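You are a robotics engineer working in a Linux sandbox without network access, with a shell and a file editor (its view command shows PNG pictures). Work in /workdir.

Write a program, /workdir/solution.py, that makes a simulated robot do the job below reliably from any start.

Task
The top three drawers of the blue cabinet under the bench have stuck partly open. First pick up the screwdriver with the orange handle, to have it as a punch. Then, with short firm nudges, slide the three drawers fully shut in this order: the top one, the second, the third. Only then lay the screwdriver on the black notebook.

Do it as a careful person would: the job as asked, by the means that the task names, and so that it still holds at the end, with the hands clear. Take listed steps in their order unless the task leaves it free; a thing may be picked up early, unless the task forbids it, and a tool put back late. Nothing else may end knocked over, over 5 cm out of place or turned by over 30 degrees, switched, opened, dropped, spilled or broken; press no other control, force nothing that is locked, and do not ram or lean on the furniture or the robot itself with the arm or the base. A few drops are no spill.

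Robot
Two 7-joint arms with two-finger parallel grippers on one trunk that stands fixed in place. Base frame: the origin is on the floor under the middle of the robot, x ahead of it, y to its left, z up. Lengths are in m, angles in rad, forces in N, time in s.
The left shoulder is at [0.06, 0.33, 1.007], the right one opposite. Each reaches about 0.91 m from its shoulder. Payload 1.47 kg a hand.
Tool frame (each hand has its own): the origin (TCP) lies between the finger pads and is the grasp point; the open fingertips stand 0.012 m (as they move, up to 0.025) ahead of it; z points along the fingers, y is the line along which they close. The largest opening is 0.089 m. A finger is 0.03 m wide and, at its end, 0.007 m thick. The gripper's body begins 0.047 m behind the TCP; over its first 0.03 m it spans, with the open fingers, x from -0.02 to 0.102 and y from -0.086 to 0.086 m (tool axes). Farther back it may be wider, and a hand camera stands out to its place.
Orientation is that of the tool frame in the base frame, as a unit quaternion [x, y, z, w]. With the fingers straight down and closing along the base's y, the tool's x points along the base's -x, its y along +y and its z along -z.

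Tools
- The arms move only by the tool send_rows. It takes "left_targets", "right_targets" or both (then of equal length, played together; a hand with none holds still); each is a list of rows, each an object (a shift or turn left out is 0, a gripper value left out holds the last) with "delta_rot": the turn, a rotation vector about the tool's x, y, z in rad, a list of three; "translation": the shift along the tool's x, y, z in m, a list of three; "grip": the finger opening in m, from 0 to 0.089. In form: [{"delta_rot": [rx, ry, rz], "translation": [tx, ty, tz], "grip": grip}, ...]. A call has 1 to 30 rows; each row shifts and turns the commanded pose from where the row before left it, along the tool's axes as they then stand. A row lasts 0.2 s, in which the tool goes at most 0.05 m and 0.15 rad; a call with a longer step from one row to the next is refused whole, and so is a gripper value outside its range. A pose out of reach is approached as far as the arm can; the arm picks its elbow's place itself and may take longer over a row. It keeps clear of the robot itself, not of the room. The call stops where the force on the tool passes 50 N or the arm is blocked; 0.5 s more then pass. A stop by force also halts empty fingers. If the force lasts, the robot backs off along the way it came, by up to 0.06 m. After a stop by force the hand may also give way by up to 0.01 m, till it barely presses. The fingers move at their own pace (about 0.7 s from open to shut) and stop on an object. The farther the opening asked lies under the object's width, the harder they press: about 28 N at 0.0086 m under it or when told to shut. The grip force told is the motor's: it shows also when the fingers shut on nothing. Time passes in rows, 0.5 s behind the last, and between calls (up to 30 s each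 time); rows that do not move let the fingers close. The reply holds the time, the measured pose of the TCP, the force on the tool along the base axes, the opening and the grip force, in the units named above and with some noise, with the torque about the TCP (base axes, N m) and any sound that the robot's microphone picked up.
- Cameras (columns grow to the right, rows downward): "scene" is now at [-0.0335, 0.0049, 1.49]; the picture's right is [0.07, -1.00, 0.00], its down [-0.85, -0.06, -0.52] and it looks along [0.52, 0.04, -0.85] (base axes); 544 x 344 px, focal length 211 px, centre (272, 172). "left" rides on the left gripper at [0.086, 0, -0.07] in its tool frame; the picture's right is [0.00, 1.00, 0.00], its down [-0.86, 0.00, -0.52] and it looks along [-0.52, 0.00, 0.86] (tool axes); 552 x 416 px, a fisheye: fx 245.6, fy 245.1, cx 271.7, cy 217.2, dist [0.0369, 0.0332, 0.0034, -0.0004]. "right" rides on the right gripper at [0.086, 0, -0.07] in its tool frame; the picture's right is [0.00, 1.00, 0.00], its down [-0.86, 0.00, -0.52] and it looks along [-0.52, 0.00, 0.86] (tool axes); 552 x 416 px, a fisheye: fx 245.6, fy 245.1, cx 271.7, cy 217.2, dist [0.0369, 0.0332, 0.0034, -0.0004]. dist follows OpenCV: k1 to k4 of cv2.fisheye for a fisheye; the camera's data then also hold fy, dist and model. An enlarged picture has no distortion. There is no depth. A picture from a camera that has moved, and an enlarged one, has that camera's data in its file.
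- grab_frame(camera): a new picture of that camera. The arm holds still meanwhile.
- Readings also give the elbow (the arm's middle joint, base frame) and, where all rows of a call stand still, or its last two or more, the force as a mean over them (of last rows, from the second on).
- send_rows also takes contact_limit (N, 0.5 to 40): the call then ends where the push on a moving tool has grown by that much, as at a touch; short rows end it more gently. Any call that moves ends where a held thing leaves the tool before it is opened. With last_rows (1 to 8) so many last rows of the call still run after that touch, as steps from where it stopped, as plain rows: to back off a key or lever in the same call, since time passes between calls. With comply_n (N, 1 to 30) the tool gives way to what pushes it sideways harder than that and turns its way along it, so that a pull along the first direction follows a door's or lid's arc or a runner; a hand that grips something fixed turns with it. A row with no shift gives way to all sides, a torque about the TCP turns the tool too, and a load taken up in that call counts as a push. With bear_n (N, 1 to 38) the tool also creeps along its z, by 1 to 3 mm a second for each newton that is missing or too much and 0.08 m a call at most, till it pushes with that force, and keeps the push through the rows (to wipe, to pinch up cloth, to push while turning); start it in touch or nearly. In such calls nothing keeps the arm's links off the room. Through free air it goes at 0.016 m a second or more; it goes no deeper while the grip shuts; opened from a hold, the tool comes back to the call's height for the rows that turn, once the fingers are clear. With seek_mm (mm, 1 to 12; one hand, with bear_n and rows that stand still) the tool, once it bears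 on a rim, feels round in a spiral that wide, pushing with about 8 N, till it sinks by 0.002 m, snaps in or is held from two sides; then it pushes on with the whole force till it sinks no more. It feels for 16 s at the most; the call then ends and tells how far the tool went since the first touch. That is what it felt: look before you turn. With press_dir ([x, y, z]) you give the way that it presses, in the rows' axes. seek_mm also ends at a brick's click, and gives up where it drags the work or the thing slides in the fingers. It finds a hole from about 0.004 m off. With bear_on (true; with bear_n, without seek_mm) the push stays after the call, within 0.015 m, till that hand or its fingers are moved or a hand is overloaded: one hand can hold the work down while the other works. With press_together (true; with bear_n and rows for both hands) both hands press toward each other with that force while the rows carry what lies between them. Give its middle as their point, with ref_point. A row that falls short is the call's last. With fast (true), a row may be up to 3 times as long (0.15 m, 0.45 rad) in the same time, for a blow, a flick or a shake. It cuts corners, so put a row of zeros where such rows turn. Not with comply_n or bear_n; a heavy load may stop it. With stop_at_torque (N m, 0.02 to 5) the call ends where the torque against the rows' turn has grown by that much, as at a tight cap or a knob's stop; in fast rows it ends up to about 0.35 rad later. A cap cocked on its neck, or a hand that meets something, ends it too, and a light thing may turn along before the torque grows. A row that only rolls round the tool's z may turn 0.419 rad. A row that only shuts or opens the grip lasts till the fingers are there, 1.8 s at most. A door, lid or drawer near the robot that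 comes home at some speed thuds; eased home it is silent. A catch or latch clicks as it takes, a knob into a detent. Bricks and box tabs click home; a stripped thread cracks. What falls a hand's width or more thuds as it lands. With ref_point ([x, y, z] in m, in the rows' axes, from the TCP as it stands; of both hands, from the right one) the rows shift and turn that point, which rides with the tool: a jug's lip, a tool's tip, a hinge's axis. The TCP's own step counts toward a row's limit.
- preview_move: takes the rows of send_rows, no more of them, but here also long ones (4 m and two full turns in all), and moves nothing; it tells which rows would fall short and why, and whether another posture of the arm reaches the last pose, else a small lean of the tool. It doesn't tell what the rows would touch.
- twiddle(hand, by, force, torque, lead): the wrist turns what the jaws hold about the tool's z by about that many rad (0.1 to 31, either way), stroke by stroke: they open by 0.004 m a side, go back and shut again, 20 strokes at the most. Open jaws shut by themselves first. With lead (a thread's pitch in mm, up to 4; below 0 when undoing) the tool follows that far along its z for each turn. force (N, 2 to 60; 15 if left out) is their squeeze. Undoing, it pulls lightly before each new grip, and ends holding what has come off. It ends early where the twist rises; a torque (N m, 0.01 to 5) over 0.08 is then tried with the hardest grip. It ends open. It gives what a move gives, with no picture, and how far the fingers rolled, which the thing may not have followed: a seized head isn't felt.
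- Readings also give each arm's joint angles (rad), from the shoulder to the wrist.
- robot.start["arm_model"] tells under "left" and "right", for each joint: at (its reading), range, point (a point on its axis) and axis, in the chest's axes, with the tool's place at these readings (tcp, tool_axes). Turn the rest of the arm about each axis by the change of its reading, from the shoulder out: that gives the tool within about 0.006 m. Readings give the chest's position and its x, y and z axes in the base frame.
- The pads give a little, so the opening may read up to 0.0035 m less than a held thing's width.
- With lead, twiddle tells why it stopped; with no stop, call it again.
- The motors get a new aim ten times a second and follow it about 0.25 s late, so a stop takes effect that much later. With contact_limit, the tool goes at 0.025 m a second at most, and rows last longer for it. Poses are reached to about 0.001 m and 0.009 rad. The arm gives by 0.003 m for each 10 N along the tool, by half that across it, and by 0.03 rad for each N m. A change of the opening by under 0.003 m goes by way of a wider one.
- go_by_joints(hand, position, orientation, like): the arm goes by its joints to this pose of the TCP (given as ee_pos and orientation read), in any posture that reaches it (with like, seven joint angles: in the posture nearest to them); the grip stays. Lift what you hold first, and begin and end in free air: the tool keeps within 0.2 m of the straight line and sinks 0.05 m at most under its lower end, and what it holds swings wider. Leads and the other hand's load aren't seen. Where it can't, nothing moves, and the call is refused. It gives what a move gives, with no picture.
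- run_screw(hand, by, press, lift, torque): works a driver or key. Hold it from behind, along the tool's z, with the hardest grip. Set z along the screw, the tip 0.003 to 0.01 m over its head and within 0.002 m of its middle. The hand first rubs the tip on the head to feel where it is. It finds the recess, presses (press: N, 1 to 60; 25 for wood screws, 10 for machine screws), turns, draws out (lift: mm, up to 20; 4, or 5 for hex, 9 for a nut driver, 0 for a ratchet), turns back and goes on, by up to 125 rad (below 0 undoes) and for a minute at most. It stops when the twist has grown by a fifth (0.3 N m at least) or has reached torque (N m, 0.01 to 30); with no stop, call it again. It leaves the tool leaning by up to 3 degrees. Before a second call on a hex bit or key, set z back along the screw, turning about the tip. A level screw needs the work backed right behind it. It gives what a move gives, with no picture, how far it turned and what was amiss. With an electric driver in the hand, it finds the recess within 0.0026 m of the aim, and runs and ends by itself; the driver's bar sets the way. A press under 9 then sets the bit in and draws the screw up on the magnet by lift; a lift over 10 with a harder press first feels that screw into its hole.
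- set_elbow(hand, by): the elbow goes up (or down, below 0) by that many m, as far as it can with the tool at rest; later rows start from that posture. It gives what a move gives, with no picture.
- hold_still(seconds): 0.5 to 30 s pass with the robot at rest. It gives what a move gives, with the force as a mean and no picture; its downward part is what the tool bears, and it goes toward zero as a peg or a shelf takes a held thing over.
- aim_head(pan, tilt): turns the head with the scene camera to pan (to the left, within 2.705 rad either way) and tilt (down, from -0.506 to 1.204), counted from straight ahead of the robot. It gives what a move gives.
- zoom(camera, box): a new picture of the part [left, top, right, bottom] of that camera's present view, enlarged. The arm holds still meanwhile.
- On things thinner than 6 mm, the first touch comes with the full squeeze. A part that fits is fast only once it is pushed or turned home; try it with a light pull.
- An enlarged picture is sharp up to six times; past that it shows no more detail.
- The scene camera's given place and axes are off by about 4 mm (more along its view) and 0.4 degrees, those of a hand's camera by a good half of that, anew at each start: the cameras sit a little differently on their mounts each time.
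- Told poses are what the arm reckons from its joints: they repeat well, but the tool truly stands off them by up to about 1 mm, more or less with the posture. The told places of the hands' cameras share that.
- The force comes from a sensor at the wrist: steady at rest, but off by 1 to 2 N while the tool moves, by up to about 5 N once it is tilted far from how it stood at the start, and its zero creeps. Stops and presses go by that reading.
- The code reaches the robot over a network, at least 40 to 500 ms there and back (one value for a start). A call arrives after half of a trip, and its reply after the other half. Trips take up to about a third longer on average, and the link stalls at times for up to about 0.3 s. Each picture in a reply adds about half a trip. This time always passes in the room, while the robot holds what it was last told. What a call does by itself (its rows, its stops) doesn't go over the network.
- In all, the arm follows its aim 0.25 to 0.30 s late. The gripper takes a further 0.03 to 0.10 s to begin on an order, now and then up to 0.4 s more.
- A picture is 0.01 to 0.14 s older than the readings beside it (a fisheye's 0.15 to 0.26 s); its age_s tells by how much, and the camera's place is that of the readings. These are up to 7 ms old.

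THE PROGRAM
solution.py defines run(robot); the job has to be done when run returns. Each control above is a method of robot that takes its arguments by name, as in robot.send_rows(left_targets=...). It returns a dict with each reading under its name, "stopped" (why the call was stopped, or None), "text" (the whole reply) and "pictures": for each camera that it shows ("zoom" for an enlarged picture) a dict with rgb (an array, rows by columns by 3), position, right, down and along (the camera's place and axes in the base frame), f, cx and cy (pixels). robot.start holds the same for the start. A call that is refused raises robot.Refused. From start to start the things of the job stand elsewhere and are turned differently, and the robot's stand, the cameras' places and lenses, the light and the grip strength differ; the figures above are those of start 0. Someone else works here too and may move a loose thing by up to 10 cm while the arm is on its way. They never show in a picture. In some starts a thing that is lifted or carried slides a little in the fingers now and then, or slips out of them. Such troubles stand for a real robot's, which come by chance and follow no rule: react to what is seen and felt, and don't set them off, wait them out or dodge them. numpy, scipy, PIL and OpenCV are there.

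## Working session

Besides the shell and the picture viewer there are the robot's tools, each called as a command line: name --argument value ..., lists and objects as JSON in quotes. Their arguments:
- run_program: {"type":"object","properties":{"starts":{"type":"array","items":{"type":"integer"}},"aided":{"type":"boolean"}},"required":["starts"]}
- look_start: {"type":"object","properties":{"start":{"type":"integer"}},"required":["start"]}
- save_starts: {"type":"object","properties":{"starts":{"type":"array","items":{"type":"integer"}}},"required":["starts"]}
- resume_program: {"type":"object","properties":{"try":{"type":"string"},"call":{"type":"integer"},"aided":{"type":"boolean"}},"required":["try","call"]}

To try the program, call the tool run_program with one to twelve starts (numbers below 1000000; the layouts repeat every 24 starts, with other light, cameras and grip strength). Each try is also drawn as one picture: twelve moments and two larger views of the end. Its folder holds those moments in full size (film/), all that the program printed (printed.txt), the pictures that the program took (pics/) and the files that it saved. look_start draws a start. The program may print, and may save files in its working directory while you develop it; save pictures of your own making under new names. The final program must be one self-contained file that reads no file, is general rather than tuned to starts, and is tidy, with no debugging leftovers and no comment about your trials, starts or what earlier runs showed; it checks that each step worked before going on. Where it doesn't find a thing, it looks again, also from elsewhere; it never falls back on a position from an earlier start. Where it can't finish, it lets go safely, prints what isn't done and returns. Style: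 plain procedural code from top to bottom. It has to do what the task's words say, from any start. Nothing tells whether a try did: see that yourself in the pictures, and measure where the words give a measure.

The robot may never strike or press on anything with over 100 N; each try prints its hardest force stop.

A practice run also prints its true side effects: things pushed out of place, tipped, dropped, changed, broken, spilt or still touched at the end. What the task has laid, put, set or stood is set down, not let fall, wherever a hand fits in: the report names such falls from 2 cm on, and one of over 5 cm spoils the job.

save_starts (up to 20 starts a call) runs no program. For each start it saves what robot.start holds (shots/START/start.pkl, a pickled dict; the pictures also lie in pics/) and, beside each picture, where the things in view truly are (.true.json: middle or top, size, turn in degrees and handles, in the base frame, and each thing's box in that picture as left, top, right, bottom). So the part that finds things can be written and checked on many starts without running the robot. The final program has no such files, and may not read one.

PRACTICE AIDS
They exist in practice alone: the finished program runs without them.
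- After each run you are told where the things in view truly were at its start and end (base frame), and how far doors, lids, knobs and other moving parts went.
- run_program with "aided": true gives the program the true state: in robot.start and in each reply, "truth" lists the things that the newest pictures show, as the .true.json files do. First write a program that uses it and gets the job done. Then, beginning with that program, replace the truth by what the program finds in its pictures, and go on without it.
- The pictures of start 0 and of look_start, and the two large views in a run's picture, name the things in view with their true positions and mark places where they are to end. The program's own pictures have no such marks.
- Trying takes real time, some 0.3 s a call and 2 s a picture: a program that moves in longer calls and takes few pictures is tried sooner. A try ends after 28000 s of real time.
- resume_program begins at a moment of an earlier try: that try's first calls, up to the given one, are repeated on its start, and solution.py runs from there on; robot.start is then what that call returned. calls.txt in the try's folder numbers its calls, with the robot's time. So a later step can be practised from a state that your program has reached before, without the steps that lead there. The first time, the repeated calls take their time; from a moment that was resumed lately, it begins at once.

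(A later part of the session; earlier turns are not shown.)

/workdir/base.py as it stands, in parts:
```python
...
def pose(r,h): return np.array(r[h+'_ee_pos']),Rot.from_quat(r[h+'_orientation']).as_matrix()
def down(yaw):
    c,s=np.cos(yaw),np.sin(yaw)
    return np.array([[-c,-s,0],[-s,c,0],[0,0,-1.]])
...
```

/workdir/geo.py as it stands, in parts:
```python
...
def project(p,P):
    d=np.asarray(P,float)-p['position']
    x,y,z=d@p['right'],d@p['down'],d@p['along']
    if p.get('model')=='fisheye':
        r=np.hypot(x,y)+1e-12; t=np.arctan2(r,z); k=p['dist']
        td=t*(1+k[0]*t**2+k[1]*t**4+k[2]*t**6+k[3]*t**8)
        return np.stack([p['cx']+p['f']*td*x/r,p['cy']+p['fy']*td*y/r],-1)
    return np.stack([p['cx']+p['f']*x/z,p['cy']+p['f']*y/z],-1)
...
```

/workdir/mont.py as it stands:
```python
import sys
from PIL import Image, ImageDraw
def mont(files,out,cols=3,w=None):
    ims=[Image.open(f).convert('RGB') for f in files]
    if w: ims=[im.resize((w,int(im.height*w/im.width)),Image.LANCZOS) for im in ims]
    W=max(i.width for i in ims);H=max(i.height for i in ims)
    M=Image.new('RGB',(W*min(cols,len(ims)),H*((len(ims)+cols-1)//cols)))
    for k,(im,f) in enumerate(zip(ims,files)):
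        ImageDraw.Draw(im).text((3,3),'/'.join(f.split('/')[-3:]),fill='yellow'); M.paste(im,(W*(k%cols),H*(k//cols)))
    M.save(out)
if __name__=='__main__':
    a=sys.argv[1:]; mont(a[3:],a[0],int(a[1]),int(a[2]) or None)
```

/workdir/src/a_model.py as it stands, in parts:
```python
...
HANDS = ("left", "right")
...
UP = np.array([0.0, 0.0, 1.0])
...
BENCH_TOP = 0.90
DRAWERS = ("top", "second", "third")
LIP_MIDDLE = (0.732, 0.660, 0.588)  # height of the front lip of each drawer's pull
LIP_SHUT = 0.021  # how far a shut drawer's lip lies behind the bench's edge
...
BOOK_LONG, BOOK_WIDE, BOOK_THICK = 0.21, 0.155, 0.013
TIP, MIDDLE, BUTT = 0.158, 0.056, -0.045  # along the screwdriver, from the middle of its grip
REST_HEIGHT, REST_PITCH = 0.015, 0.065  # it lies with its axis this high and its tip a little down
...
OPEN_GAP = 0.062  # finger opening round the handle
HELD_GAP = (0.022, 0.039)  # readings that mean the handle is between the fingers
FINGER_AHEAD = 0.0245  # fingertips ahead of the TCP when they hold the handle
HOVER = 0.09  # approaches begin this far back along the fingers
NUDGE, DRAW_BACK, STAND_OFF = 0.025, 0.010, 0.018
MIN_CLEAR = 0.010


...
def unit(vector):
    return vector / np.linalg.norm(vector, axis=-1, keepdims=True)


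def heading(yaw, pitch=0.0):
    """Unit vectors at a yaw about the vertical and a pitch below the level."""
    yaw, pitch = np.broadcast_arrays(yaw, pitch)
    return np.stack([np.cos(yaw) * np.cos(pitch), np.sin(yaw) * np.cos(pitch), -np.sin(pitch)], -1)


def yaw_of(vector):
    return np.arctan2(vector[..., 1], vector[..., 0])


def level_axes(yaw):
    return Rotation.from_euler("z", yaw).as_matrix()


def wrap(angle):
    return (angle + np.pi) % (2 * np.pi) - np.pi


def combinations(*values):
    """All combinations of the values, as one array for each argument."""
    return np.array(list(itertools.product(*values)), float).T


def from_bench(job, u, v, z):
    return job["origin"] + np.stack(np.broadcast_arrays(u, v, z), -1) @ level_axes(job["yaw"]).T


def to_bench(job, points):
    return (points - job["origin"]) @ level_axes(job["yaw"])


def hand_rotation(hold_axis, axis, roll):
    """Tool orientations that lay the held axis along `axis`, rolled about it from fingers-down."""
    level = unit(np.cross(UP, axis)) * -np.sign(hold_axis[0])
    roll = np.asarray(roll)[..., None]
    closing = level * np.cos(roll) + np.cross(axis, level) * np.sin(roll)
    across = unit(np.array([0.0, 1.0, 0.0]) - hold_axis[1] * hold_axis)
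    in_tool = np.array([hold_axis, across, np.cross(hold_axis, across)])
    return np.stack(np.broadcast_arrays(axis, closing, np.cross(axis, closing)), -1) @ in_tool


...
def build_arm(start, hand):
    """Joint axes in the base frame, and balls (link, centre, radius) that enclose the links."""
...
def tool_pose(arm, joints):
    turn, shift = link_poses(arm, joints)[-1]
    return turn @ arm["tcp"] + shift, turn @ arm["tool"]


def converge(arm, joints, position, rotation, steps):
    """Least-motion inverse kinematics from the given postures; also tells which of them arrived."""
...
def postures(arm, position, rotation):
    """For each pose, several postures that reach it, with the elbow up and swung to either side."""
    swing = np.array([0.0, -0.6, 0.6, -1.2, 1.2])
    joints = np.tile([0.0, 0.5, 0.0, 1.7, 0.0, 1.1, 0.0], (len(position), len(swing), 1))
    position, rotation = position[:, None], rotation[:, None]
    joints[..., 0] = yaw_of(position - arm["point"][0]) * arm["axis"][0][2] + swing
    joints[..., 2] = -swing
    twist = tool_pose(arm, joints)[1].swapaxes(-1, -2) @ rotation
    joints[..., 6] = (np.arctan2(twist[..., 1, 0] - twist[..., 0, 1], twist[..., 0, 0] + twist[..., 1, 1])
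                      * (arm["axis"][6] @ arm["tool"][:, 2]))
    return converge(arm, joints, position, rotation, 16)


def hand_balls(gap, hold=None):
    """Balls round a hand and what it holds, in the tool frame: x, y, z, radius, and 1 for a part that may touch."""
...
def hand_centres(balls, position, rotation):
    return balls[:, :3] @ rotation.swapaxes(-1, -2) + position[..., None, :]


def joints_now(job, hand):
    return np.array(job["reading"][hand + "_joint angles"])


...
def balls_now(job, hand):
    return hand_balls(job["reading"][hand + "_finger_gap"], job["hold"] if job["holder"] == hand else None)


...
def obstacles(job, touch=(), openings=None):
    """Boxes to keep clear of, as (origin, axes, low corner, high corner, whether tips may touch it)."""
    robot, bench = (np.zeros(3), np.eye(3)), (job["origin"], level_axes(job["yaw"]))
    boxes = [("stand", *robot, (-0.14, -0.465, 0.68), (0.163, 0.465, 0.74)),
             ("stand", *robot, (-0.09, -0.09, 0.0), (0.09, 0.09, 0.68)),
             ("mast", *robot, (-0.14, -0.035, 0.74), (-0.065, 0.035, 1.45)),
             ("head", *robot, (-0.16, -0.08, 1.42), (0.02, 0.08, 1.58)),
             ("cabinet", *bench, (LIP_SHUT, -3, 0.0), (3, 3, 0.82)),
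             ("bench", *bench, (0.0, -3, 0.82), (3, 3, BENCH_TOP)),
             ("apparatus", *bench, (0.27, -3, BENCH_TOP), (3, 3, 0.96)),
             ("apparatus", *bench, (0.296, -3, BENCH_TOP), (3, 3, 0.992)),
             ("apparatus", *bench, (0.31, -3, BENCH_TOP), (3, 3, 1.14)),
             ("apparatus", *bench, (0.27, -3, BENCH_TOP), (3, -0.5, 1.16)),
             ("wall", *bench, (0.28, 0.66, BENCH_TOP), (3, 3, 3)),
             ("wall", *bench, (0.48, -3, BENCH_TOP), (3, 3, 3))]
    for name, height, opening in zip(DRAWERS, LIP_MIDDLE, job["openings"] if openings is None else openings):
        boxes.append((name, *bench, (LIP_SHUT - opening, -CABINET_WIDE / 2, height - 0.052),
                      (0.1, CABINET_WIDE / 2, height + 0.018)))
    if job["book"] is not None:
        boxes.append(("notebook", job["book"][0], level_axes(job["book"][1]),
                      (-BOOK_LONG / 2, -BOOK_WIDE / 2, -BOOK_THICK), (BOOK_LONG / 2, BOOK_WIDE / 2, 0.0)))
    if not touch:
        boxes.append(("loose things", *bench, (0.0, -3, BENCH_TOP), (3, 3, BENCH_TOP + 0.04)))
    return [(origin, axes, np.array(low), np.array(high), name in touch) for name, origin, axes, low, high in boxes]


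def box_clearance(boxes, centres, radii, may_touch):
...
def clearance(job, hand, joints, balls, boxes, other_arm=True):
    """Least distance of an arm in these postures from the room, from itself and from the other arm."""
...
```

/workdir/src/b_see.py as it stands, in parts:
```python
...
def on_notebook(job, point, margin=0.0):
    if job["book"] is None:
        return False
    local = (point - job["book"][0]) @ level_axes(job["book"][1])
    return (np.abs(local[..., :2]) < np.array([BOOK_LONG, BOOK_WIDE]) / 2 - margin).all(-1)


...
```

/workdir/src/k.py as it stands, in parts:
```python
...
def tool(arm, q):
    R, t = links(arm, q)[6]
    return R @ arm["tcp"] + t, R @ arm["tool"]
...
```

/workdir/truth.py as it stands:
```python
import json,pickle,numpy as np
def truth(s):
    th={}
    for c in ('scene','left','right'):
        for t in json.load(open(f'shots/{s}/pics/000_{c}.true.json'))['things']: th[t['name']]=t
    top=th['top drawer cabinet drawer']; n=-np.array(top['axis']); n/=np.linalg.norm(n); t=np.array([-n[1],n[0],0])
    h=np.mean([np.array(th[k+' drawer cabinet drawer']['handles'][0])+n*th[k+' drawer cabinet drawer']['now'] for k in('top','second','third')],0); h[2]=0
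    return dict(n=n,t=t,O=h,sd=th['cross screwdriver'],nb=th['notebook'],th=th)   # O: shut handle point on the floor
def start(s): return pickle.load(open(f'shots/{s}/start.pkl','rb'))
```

```bash
cd /workdir; cat > src/c_plan.py <<'E'
# ---------------------------------------------------------------- planning

def joint_cost(arm, joints):
    """Grows toward the joints' limits and toward a stretched arm; infinite where they are too near."""
    room = np.minimum(joints - arm["range"][:, 0], arm["range"][:, 1] - joints).min(-1)
    cost = 3 * np.maximum(0.45 - room, 0) + 2 * np.maximum(1.1 - joints[..., 3], 0)
    return np.where((room > 0.12) & (joints[..., 3] > 0.65), cost, np.inf)


def clearance_cost(clear):
    return np.where(clear > MIN_CLEAR, 60 * np.maximum(GOOD_CLEAR - clear, 0), np.inf)


def rate_strokes(job, hand, starts, ends, rotations, balls, rooms, here):
    """Cost and first posture of straight moves of the tool. `rooms` holds the obstacles at points along them.

    With `here`, the arms' present postures count too; without, the other arm is taken to be out of the way.
    """
    arm = job["arms"][hand]
    first, reached = postures(arm, starts, rotations)
    costs = np.where(reached, 0.0, np.inf)
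    joints = first.copy()
    for part, boxes in zip(np.linspace(0, 1, len(rooms)), rooms):
        alive = np.nonzero(np.isfinite(costs))
        position = (starts + part * (ends - starts))[alive[0]]
        joints[alive], arrived = converge(arm, joints[alive], position, rotations[alive[0]], 6 if part else 1)
        swing = np.abs(joints[alive] - first[alive]).max(-1)
        cost = joint_cost(arm, joints[alive]) + 3 * np.maximum(swing - 0.5, 0)
        cost += clearance_cost(clearance(job, hand, joints[alive], balls, boxes, here))
        costs[alive] = np.maximum(costs[alive], np.where(arrived & (swing < 1.0), cost, np.inf))
    if here:
        costs += 0.08 * np.linalg.norm(first - joints_now(job, hand), axis=-1)
    return costs.min(1), first[np.arange(len(first)), costs.argmin(1)]


def best_stroke(job, hand, starts, ends, rotations, dislikes, balls, rooms, here):
    """The cheapest of these straight moves. They are tried in the order of their dislike, a batch at a time."""
    starts, ends = (np.broadcast_to(points, (len(rotations), 3)) for points in (starts, ends))
    clear = np.minimum(*(box_clearance(boxes, hand_centres(balls, points, rotations), balls[:, 3], balls[:, 4])
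                         for points, boxes in ((starts, rooms[0]), (ends, rooms[-1]))))
    wrists = ends - WRIST_BEHIND * rotations[..., 2]
    near = np.linalg.norm(wrists - job["arms"][hand]["point"][1], axis=-1) < WRIST_REACH
    bounds = np.where(near, dislikes + clearance_cost(clear), np.inf)
    order = np.argsort(bounds)[:np.isfinite(bounds).sum()]
    best = {"cost": np.inf}
    for batch in np.split(order, range(60, len(order), 60)):
        if not len(batch) or bounds[batch[0]] > best["cost"] - 0.4:
            break
        costs, joints = rate_strokes(job, hand, starts[batch], ends[batch], rotations[batch], balls, rooms, here)
        costs += dislikes[batch]
        if costs.min() < best["cost"]:
            index = batch[costs.argmin()]
            best = {"cost": costs.min(), "joints": joints[costs.argmin()], "index": index,
                    "start": starts[index], "end": ends[index], "rotation": rotations[index]}
    return best


def turned(axis, angles):
    return Rotation.from_rotvec(np.multiply.outer(angles, axis)).as_matrix()


def facing_down(yaw, tilt):
    """Tool orientations with the camera looking toward `yaw` and the fingers tilted that way from straight down."""
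    fingers, back = heading(yaw, np.pi / 2 - tilt), -heading(yaw, -tilt)
    return np.stack([back, np.cross(fingers, back), fingers], -1)


def plan_parking(job, hand):
    """A place high up at the arm's own side."""
    side = np.sign(job["arms"][hand]["point"][0][1])
    x, y, z, yaw = combinations((0.25, 0.15, 0.05), (0.66, 0.58, 0.74), (1.22, 1.12), (0.0, -0.8, 0.8))
    places = np.stack([x, side * y, z], -1)
    return best_stroke(job, hand, places, places, facing_down(yaw, 0.0), 0.01 * np.arange(len(x)),
                       balls_now(job, hand), [obstacles(job)], True)


def plan_overview(job, hand, along):
    """A place before the bench, near v = `along`, from where the camera sees the bench top and the pulls."""
    u, v, z, yaw, tilt = combinations((-0.25, -0.19, -0.31), np.linspace(-0.24, 0.24, 7), (1.25, 1.17),
                                      np.linspace(-0.6, 0.6, 5), (0.38, 0.2))
    rotations = facing_down(job["yaw"] + yaw, tilt)
    places = from_bench(job, u, along + v, z) - rotations @ CAMERA
    dislikes = 6 * np.abs(u + 0.25) + 6 * np.abs(v) + 4 * (1.25 - z) + 1.5 * np.abs(yaw) + 3 * (0.38 - tilt)
    return best_stroke(job, hand, places, places, rotations, dislikes, balls_now(job, hand), [obstacles(job)], True)


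def planned_hold(way, tilt, lean=0.0):
    """Hold for a grasp with the tip toward `way` along the tool's x, as deep as the bench lets the fingers go."""
    corners = FINGER_WIDE / 2 * abs(np.sin(tilt - REST_PITCH)) + (HELD_GAP[1] / 2 + 0.004) * abs(np.sin(lean))
    inside = (REST_HEIGHT - 0.0015 - corners) / (np.cos(tilt - REST_PITCH) * np.cos(lean))
    return np.array([0.0, 0.0, FINGER_AHEAD - inside]), np.array([way * np.cos(tilt), 0.0, np.sin(tilt)])


def approach_poses(hold, middles, axes, leans):
    """Where the tool hovers, where it ends and how it is turned when the screwdriver lies in these poses."""
    rotations = hand_rotation(hold[1], axes, leans)
    ends = middles - rotations @ hold[0]
    return ends - HOVER * unit(rotations[..., 2] - UP), ends, rotations


def bench_rooms(job):
    return [obstacles(job, ("bench", "notebook"))] * 2


def plan_pick(job, hand, way, tilt, lying, here=False):
    """The approach to the lying screwdriver for this grasp."""
    leans = np.array([0.0, -0.17, 0.17, -0.3, 0.3])
    holds = [planned_hold(way, tilt, lean) for lean in leans]
    poses = [np.array(part) for part in zip(*(approach_poses(hold, *lying, lean) for hold, lean in zip(holds, leans)))]
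    dislikes = np.array([np.inf if FINGER_AHEAD - hold[0][2] < 0.004 else 10 * abs(lean)
                         for hold, lean in zip(holds, leans)])
    plan = best_stroke(job, hand, *poses, dislikes, hand_balls(OPEN_GAP), bench_rooms(job), here)
    if "index" in plan:
        plan.update(hold=holds[plan["index"]], lean=leans[plan["index"]])
    return plan


def plan_nudges(job, hand, hold, drawer, here=False):
    """The stroke that takes the tip from just before a drawer's lip to where the lip is when it is shut.

    The tool may be turned at will as long as the push stays square to the hinge that the two pads make.
    """
    v, yaw, roll, pitch = combinations(np.linspace(-0.24, 0.24, 9), np.radians([0, -22, 22, -40, 40, -55, 55]),
                                       np.radians([0, -25, 25, -50, 50, -75, 75, -100, 100]), np.radians([0, -12, 12]))
    inward, leftward, _ = level_axes(job["yaw"]).T
    rotations = turned(inward, roll) @ turned(UP, yaw) @ turned(leftward, pitch) @ hand_rotation(hold[1], inward, 0.0)
    ends = from_bench(job, LIP_SHUT, v, LIP_MIDDLE[drawer]) - rotations @ tip_of(hold)
    starts = ends - (job["openings"][drawer] + STAND_OFF) * inward
    dislikes = 1.2 * np.abs(v) + 1.2 * yaw ** 2 + 0.25 * np.abs(roll) + 2 * np.abs(pitch)
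    rooms = []
    for left in (1.0, 0.5, 0.0):
        openings = job["openings"] * np.concatenate([np.zeros(drawer), [left], np.ones(len(DRAWERS) - drawer - 1)])
        rooms.append(obstacles(job, (DRAWERS[drawer], "cabinet"), openings))
    balls = hand_balls(HELD_GAP[1], hold)
    balls[:-2, 4] = 0
    return best_stroke(job, hand, starts, ends, rotations, dislikes, balls, rooms, here)


def plan_laying(job, hand, hold, here=False):
    """The approach that lays the screwdriver on the middle of the notebook, best along it."""
    long, wide, yaw, lean = combinations((0.0, -0.025, 0.025), (0.0, -0.02, 0.02), np.radians(np.arange(0, 360, 15)),
                                         (0.0, -0.17, 0.17, -0.3, 0.3))
    centres = job["book"][0] + np.stack([long, wide, np.zeros_like(long)], -1) @ level_axes(job["book"][1]).T
    axes = heading(job["book"][1] + yaw, REST_PITCH)
    middles = centres - MIDDLE * axes * [1, 1, 0] + REST_HEIGHT * UP
    overhang = (np.maximum(np.abs(long) + (TIP - MIDDLE) * np.abs(np.cos(yaw)) - BOOK_LONG / 2 + 0.01, 0)
                + np.maximum(np.abs(wide) + (TIP - MIDDLE) * np.abs(np.sin(yaw)) - BOOK_WIDE / 2 + 0.01, 0))
    dislikes = 60 * overhang + 12 * np.hypot(long, wide) + 8 * np.abs(lean)
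    plan = best_stroke(job, hand, *approach_poses(hold, middles, axes, lean), dislikes,
                       hand_balls(OPEN_GAP, hold), bench_rooms(job), here)
    if "index" in plan:
        plan.update(lying=(middles[plan["index"]], axes[plan["index"]]), lean=lean[plan["index"]])
    return plan


def work_left(job, hand, hold):
    """Cost of the rest of the job with this hold; a part that needs a new grasp first costs a fixed sum."""
    nudging = 0.0
    for drawer in range(len(DRAWERS) - 1, job["shut"] - 1, -1):
        nudging += plan_nudges(job, hand, hold, drawer)["cost"]
        if not np.isfinite(nudging):
            return 3 * REGRASP
    laying = plan_laying(job, hand, hold)["cost"]
    return min(nudging, REGRASP) + min(laying, REGRASP if job["shut"] < len(DRAWERS) else 3 * REGRASP)


def grasps():
    """All grasps as (dislike, hand, way, tilt), the squarest first."""
    return sorted((3 * tilt ** 2, hand, way, REST_PITCH + tilt) for hand in HANDS for way in (-1, 1)
                  for tilt in np.radians([0, -15, 15, -28, 28, -40, 40]))


def choose_grasp(job):
    """The grasp that makes the pick and the rest of the job cheapest."""
    picks = sorted((dislike + plan_pick(job, *grasp, job["lying"])["cost"], grasp) for dislike, *grasp in grasps())
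    best = (np.inf, None)
    for cost, (hand, way, tilt) in picks:
        if cost < min(best[0], picks[0][0] + 5):
            best = min(best, (cost + work_left(job, hand, planned_hold(way, tilt)), (hand, way, tilt)))
    return best[1]


def plan_resting(job, hand, hold, again):
    """The approach that sets the screwdriver on a free part of the bench; with `again`, for a better grasp."""
    u, v, yaw = combinations((0.09, 0.14), np.linspace(-0.5, 0.5, 11), np.radians(np.arange(0, 360, 30)))
    axes = heading(job["yaw"] + yaw, REST_PITCH)
    middles = from_bench(job, u, v, BENCH_TOP + REST_HEIGHT) - MIDDLE / 2 * axes * [1, 1, 0]
    line = middles[:, None] + np.linspace(BUTT, TIP, 6)[:, None] * axes[:, None]
    depth = to_bench(job, line)[..., 0]
    free = (depth.min(1) > 0.03) & (depth.max(1) < 0.24) & ~np.any(on_notebook(job, line, -0.055), axis=-1)
    middles, axes = middles[free], axes[free]
    dislikes = np.linalg.norm(middles[:, :2], axis=-1)
    if again:
        regrasps = []
        for dislike, taker, way, tilt in grasps()[:12]:
            new = planned_hold(way, tilt)
            picks = rate_strokes(job, taker, *approach_poses(new, middles, axes, 0.0), hand_balls(OPEN_GAP),
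                                 bench_rooms(job), False)[0]
            regrasps.append(dislike + picks + work_left(job, taker, new))
        dislikes += np.min(regrasps, axis=0)
    plan = best_stroke(job, hand, *approach_poses(hold, middles, axes, 0.0), dislikes, hand_balls(OPEN_GAP, hold),
                       bench_rooms(job), True)
    if "index" in plan:
        plan.update(lying=(middles[plan["index"]], axes[plan["index"]]), lean=0.0)
    return plan


def plan_path(job, hand, goal):
    """Postures that lead to the goal through free air: two random trees grown toward each other, then shortened."""
    arm, balls, boxes, random = job["arms"][hand], balls_now(job, hand), obstacles(job), job["random"]
    ends = np.array([joints_now(job, hand), goal])
    at_ends = clearance(job, hand, ends, balls, boxes) - 0.003

    def reach(start, target):
        line = np.linspace(start, target, int(np.linalg.norm(target - start) / 0.05) + 2)
        needed = (at_ends + 0.08 * np.linalg.norm(line[:, None] - ends, axis=-1)).min(-1)
        blocked = clearance(job, hand, line, balls, boxes) < np.minimum(needed, GOOD_CLEAR)
        return line[max(np.argmax(blocked) - 2, 0)] if blocked.any() else target

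    def grow(tree, target):
        parent = int(np.argmin(np.linalg.norm(np.array([branch[-1] for branch in tree]) - target, axis=1)))
        tree.append(tree[parent] + [reach(tree[parent][-1], target)])
        return tree[-1][-1]

    trees = ([[ends[0]]], [[ends[1]]])
    low, high = arm["range"].T + [[0.15], [-0.15]]
    low[3] = 0.65
    for attempt in range(1500):
        side = attempt % 2
        seed = trees[side][random.integers(len(trees[side]))][-1]
        target = np.clip(seed + random.normal(size=7) * random.uniform(0.1, 0.7), low, high) if attempt else ends[0]
        newest = grow(trees[side], target)
        if np.array_equal(grow(trees[1 - side], newest), newest):
            break
    else:
        return None
    path = trees[0][-1] + trees[1][-1][-2::-1]
    for _ in range(60 if attempt else 0):
        i, j = sorted(random.choice(len(path) - 1, 2, replace=False))
        cut = [path[k] + random.uniform() * (path[k + 1] - path[k]) for k in (i, j)]
        if np.array_equal(reach(*cut), cut[1]):
            path = path[:i + 1] + cut + path[j + 1:]
    steps = [path[0]]
    while len(path) > 1:
        path = path[next((k for k in range(len(path) - 1, 1, -1)
                          if np.array_equal(reach(path[0], path[k]), path[k])), 1):]
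        steps += straight_steps(arm, steps[-1], path[0])
    return steps[1:]


def straight_steps(arm, start, end):
    """Halve a move by joints until the tool keeps near a straight line in each piece."""
    places = tool_pose(arm, np.linspace(start, end, 9))[0]
    stray = np.linalg.norm(places - np.linspace(places[0], places[-1], 9), axis=1).max()
    if stray < 0.1 and places[:, 2].min() > places[[0, -1], 2].min() - 0.03 and np.abs(end - start).max() < 2:
        return [end]
    return straight_steps(arm, start, (start + end) / 2) + straight_steps(arm, (start + end) / 2, end)


E
python3 - <<'E'
import re
s=open('/workdir/src/a_model.py').read()
s=s.replace('''MIN_CLEAR = 0.010
''','''MIN_CLEAR, GOOD_CLEAR = 0.008, 0.035
REGRASP = 8.0  # cost of setting the screwdriver down for a new grasp, on the scale of the planner's dislikes
''')
s=s.replace('''HOVER = 0.09''','''FINGER_WIDE = 0.03
CAMERA = np.array([0.086, 0.0, -0.07])  # in the tool frame
WRIST_BEHIND, WRIST_REACH = 0.28, 0.72  # a rough test of reach
HOVER = 0.09''')
s=s.replace('''def hand_rotation(''','''def tip_of(pose):
    return pose[0] + TIP * pose[1]


def hand_rotation(''')
s=s.replace('''    return converge(arm, joints, position, rotation, 16)''','''    joints, reached = converge(arm, joints, position, rotation, 14)
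    return wrap(joints), reached''')
open('/workdir/src/a_model.py','w').write(s)
E
cat > t_plan.py <<'E'
import time,sys
exec(open('src/a_model.py').read()+open('src/b_see.py').read()+open('src/c_plan.py').read())
from truth import *
np.set_printoptions(precision=2,suppress=True,linewidth=190)
def mkjob(s):
    d=start(s);T=truth(s)
    job=dict(reading=dict(d),arms={h:build_arm(d,h) for h in HANDS},holder=None,hold=None,openings=np.array([.08,.1,.12]),shut=0,random=np.random.default_rng(0))
    job['origin']=T['O']-0.023*T['n']; job['yaw']=yaw_of(T['n'])
    job['book']=(np.array([*T['nb']['centre'][:2],BENCH_TOP+BOOK_THICK]),np.radians(T['nb']['yaw']+90))
    job['lying']=(np.array([*T['sd']['handles'][0][:2],BENCH_TOP+REST_HEIGHT]),heading(np.radians(T['sd']['yaw']),REST_PITCH))
    return job
def setq(job,h,q):
    p,R=tool_pose(job['arms'][h],q); job['reading'].update({h+'_joint angles':q,h+'_ee_pos':p,h+'_orientation':Rotation.from_matrix(R).as_quat()})
if __name__=='__main__':
  for s in (range(24) if len(sys.argv)<2 else map(int,sys.argv[1:])):
    job=mkjob(s);t0=time.time()
    if s==0: a=job['arms']['left'];print(a['point'],a['tcp'],a['range'])
    g=choose_grasp(job);t1=time.time()
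    if g is None: print(s,'none');continue
    h,way,tilt=g;pk=plan_pick(job,*g,job['lying']);hold=pk['hold']
    print(s,h,way,round(np.degrees(tilt-REST_PITCH)),f"pick {pk['cost']:.1f} lean {pk['lean']}",'nudge',np.array([plan_nudges(job,h,hold,k)['cost'] for k in range(3)]),f"lay {plan_laying(job,h,hold)['cost']:.1f}",f'{t1-t0:.1f}s',pk['joints'])
E
time python3 t_plan.py
```

```text
[[0.06 0.33 1.01]
 [0.06 0.33 1.01]
 [0.01 0.4  1.29]
 [0.05 0.37 1.3 ]
 [0.3  0.19 1.46]
 [0.3  0.19 1.46]
 [0.36 0.15 1.36]] [0.36 0.15 1.21] [[-3.05  3.05]
 [-2.02  2.06]
 [-3.05  3.05]
 [-0.05  3.16]
 [-3.05  3.05]
 [-1.66  3.11]
 [-3.05  3.05]]
0 left 1 15 pick 0.2 lean 0.0 nudge [0.   1.13 1.13] lay 0.2 8.0s [ 0.6   0.35 -0.04  1.51 -0.16  1.07  0.68]
1 left 1 28 pick 0.4 lean 0.0 nudge [0.   1.13 1.44] lay 0.2 7.1s [ 0.3   0.82  0.54  0.95 -0.14  1.02 -0.54]
2 none
3 right -1 -40 pick 0.4 lean 0.0 nudge [inf inf inf] lay 4.7 0.4s [-0.24  0.87  0.88  1.17 -0.27  0.75 -0.6 ]
4 right 1 15 pick 0.2 lean 0.0 nudge [0.14 1.66 1.78] lay 0.2 5.6s [ 0.01  0.5   0.03  1.19  0.14  1.66 -2.51]
5 right 1 15 pick 0.2 lean 0.0 nudge [0.28 1.74 1.63] lay 0.4 8.6s [ 0.47  0.34 -0.06  1.47 -0.24  1.41  1.86]
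6 right -1 -28 pick 1.0 lean 0.0 nudge [0.99 1.74 1.58] lay inf 1.3s [ 0.41  0.93 -0.05  0.69 -0.15  1.07  0.42]
7 right 1 15 pick 0.2 lean 0.0 nudge [1.16 2.01 1.67] lay 0.2 3.7s [ 0.3   0.32  0.04  1.46  0.19  1.52 -2.26]
8 left -1 -15 pick 0.2 lean 0.0 nudge [0.06 1.44 1.69] lay 0.2 6.6s [ 0.64  0.51  0.01  1.28  0.05  1.09 -0.2 ]
9 right 1 15 pick 0.2 lean 0.0 nudge [0.14 1.66 1.78] lay 0.2 6.7s [ 0.75  0.4  -0.06  1.41 -0.24  1.25  1.29]
10 right 1 15 pick 0.2 lean 0.0 nudge [0.2  1.73 1.71] lay 0.2 5.3s [-0.19  0.23  0.06  1.63  0.26  1.25 -1.5 ]
11 left 1 15 pick 0.6 lean 0.0 nudge [0.06 1.58 2.24] lay 0.2 9.2s [ 1.07  0.84 -0.55  0.79  0.15  1.5   1.21]
12 right -1 -15 pick 0.2 lean 0.0 nudge [0.17 1.44 1.45] lay 0.3 3.4s [-1.02  0.21  1.16  1.86 -0.24  0.94  0.1 ]
13 left -1 -15 pick 0.2 lean 0.0 nudge [0.06 1.44 1.62] lay 0.2 5.5s [ 0.55  0.49 -0.04  1.31 -0.14  1.14  0.66]
14 right -1 0 pick 0.3 lean 0.0 nudge [0.   1.13 1.13] lay inf 4.4s [ 0.6   0.28 -0.59  1.59  0.16  1.31  2.58]
15 left 1 15 pick 0.2 lean 0.0 nudge [0.18 1.13 1.13] lay 0.7 10.7s [ 0.97  0.62 -0.06  1.06 -0.23  1.43  1.47]
16 right 1 28 pick 0.2 lean 0.0 nudge [0.21 1.87 1.76] lay 0.5 5.2s [ 0.41  0.65 -0.07  1.   -0.33  1.81  2.26]
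17 right -1 -15 pick 0.2 lean 0.0 nudge [0.17 1.44 1.45] lay 0.2 4.3s [-1.05  0.31  1.12  1.78 -0.2   0.99 -0.37]
18 left 1 15 pick 0.5 lean 0.0 nudge [0.   1.31 1.72] lay 0.2 9.5s [ 0.35  0.81  0.54  0.84 -0.17  1.4  -0.93]
19 right 1 15 pick 0.4 lean 0.0 nudge [0.   1.13 1.13] lay 2.5 7.1s [ 0.19  0.68  0.03  0.91  0.12  1.78 -2.58]
20 right 1 28 pick 0.7 lean 0.0 nudge [0.   1.2  1.44] lay 3.5 5.4s [-0.55  0.87  0.61  0.77  0.03  1.72 -1.79]
21 left -1 0 pick 0.3 lean 0.0 nudge [0.06 1.44 1.92] lay 0.3 10.9s [ 1.04  0.61 -0.53  1.13  0.29  1.48  2.54]
22 none
23 right 1 15 pick 2.4 lean -0.17 nudge [0.07 1.31 1.72] lay 0.0 3.1s [-0.44  0.71  0.9   1.19 -0.31  1.26 -1.41]
real	2m23.563s
user	2m13.156s
sys	0m9.116s
```

```bash
cd /workdir; python3 - <<'E'
from truth import *
import numpy as np
np.set_printoptions(precision=3,suppress=True,linewidth=170)
allt={}
for s in range(24):
    T=truth(s); n,t=T['n'],T['t']; O=T['O']-0.023*n
    f=lambda p:np.array([(np.array(p)-O)@n,(np.array(p)-O)@t,p[2]])
    for k,x in T['th'].items():
        p=x.get('centre') or x.get('top')
        if p is None: continue
        allt.setdefault(k,[]).append((s,f(p),x.get('size'),x.get('yaw'),np.degrees(np.arctan2(n[1],n[0]))))
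for k,v in allt.items():
    P=np.array([a[1] for a in v]); print(k,len(v),P.mean(0),P.std(0),v[-1][2],None if v[-1][3] is None else round(v[-1][3]-v[-1][4]))
E
python3 mont.py m.png 2 900 shots/2/pics/000_scene.png shots/22/pics/000_scene.png shots/2/pics/000_left.png shots/22/pics/000_left.png
```

```text
cross screwdriver 24 [ 0.117 -0.045  0.915] [0.045 0.115 0.   ] [0.204, 0.034, 0.031] 98
top drawer cabinet drawer 24 [0.113 0.    0.706] [0. 0. 0.] None None
second drawer cabinet drawer 24 [0.093 0.    0.634] [0. 0. 0.] None None
third drawer cabinet drawer 24 [0.073 0.    0.562] [0. 0. 0.] None None
notebook 24 [0.127 0.314 0.906] [0.03  0.098 0.   ] [0.155, 0.21, 0.013] -89
emergency stop 5 [0.32  0.234 0.984] [0. 0. 0.] None None
reset button 4 [0.315 0.314 0.962] [0. 0. 0.] None None
park button 3 [0.315 0.372 0.962] [0. 0. 0.] None None
gauge plunger 5 [0.341 0.095 1.088] [0. 0. 0.] None None
bath timer dial 4 [ 0.312 -0.265  0.97 ] [0. 0. 0.] None None
parts scale tare button 3 [ 0.299 -0.14   0.919] [0. 0. 0.] None None
bath start button 2 [ 0.312 -0.37   0.965] [0. 0. 0.] None None
bath lid 1 [ 0.405 -0.315  1.042] [0. 0. 0.] [0.172, 0.126, 0.033] -90
ultrasonic bath 1 [ 0.379 -0.315  0.965] [0. 0. 0.] [0.18, 0.187, 0.13] -90
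digital gauge 1 [0.365 0.095 1.005] [0. 0. 0.] [0.1, 0.15, 0.21] -90
main switch 1 [0.407 0.234 0.966] [0. 0. 0.] None None
focus button 1 [0.315 0.43  0.962] [0. 0. 0.] None None
text dial 1 [0.407 0.325 0.967] [0. 0. 0.] None None
start button 1 [0.315 0.488 0.962] [0. 0. 0.] None None
lamp switch 1 [0.407 0.408 0.967] [0. 0. 0.] None None
laser switch 1 [0.407 0.482 0.967] [0. 0. 0.] None None
```

View /workdir/m.png

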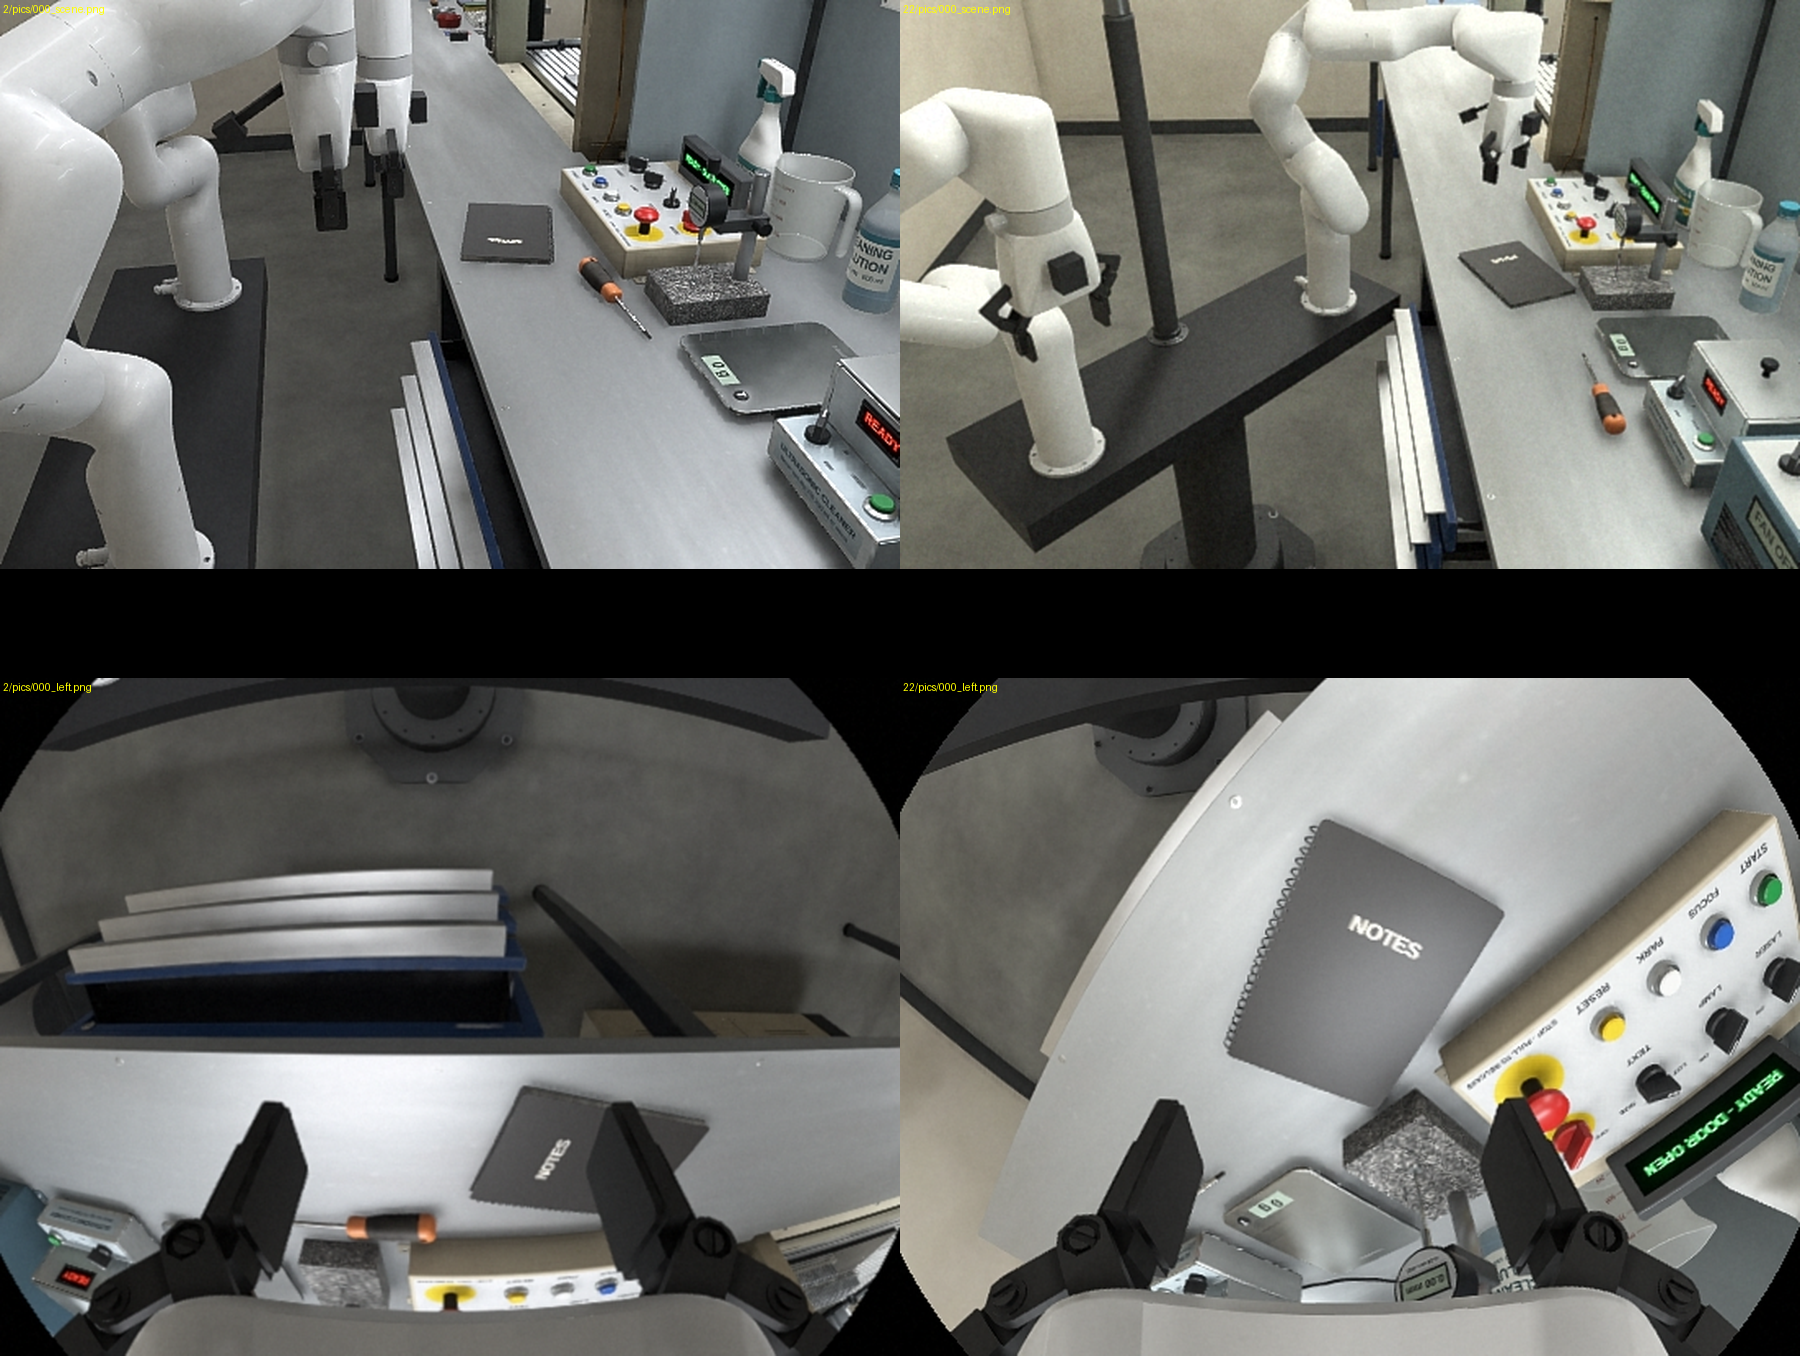

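```bash
cd /workdir; python3 - <<'E'
s=open('/workdir/src/a_model.py').read()
old=s[s.index('             ("apparatus", *bench, (0.27, -3, BENCH_TOP), (3, 3, 0.96)),'):s.index('             ("wall", *bench, (0.28')]
new='''             ("console", *bench, (0.275, 0.18, BENCH_TOP), (3, 0.54, 0.955)),
             ("stop button", *bench, (0.298, 0.21, BENCH_TOP), (3, 0.26, 0.992)),
             ("gauge", *bench, (0.29, 0.04, BENCH_TOP), (3, 0.15, 0.945)),
             ("gauge", *bench, (0.32, 0.055, BENCH_TOP), (3, 0.135, 1.12)),
             ("scale and buttons", *bench, (0.28, -3, BENCH_TOP), (3, 3, 0.925)),
             ("bath", *bench, (0.285, -0.41, BENCH_TOP), (3, -0.22, 0.965)),
             ("knobs", *bench, (0.298, -3, BENCH_TOP), (3, 3, 0.978)),
             ("bath", *bench, (0.335, -3, BENCH_TOP), (3, 3, 1.06)),
             ("bottles", *bench, (0.42, -3, BENCH_TOP), (3, 3, 1.2)),
             ("blower", *bench, (0.27, -3, BENCH_TOP), (3, -0.46, 1.16)),
'''
s=s.replace(old,new)
open('/workdir/src/a_model.py','w').write(s)
E
cat > t_box.py <<'E'
import sys
from t_plan import *
import geo
def draw(job,pic,scale=2):
    img=cv2.resize(pic['rgb'],None,fx=scale,fy=scale,interpolation=cv2.INTER_CUBIC).copy()
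    for k,(o,ax,lo,hi,_) in enumerate(obstacles(job,('x',))):
        if lo[0]<0.2: continue
        hi=np.minimum(hi,[lo[0]+0.05,0.9,1.3]); lo=np.maximum(lo,[-1,-0.9,0])
        col=[(255,0,0),(0,160,0),(0,0,255),(255,0,255),(0,200,200),(255,140,0)][k%6]
        C=np.array([[lo[0],lo[1],lo[2]],[lo[0],lo[1],hi[2]],[lo[0],hi[1],hi[2]],[lo[0],hi[1],lo[2]],[lo[0],lo[1],lo[2]]])
        P=np.concatenate([np.linspace(a,b,30) for a,b in zip(C[:-1],C[1:])])@ax.T+o
        if 'dist' in pic and pic.get('model','fisheye')=='fisheye': px,ang=project(pic,P)
        else:
            d=P-pic['position']; z=d@pic['along']; px=np.stack([pic['cx']+pic['f']*(d@pic['right'])/z,pic['cy']+pic['f']*(d@pic['down'])/z],-1); ang=np.where(z>0.1,0,3)
        cv2.polylines(img,[(px[ang<1.2]*scale).astype(np.int32)],False,col,1,cv2.LINE_AA)
    return img
out=[]
for s,c in [(2,'scene'),(22,'scene'),(22,'left'),(15,'right')]:
    job=mkjob(s); im=draw(job,start(s)['pictures'][c]); cv2.imwrite(f'/tmp/b{len(out)}.png',im[...,::-1]); out.append(im)
E
python3 t_box.py; python3 mont.py m.png 2 1000 /tmp/b0.png /tmp/b1.png /tmp/b2.png /tmp/b3.png; python3 t_plan.py 2 22 23
```

```text
2 none
22 left -1 -15 pick 3.3 lean -0.17 nudge [0.   1.13 1.18] lay 0.0 1.3s [ 0.57  0.71 -0.73  1.12  0.56  1.16 -0.94]
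23 right 1 15 pick 2.1 lean -0.17 nudge [0.07 1.31 1.72] lay 0.0 3.8s [ 0.07  0.55  0.07  1.19  0.24  1.25 -1.69]
```

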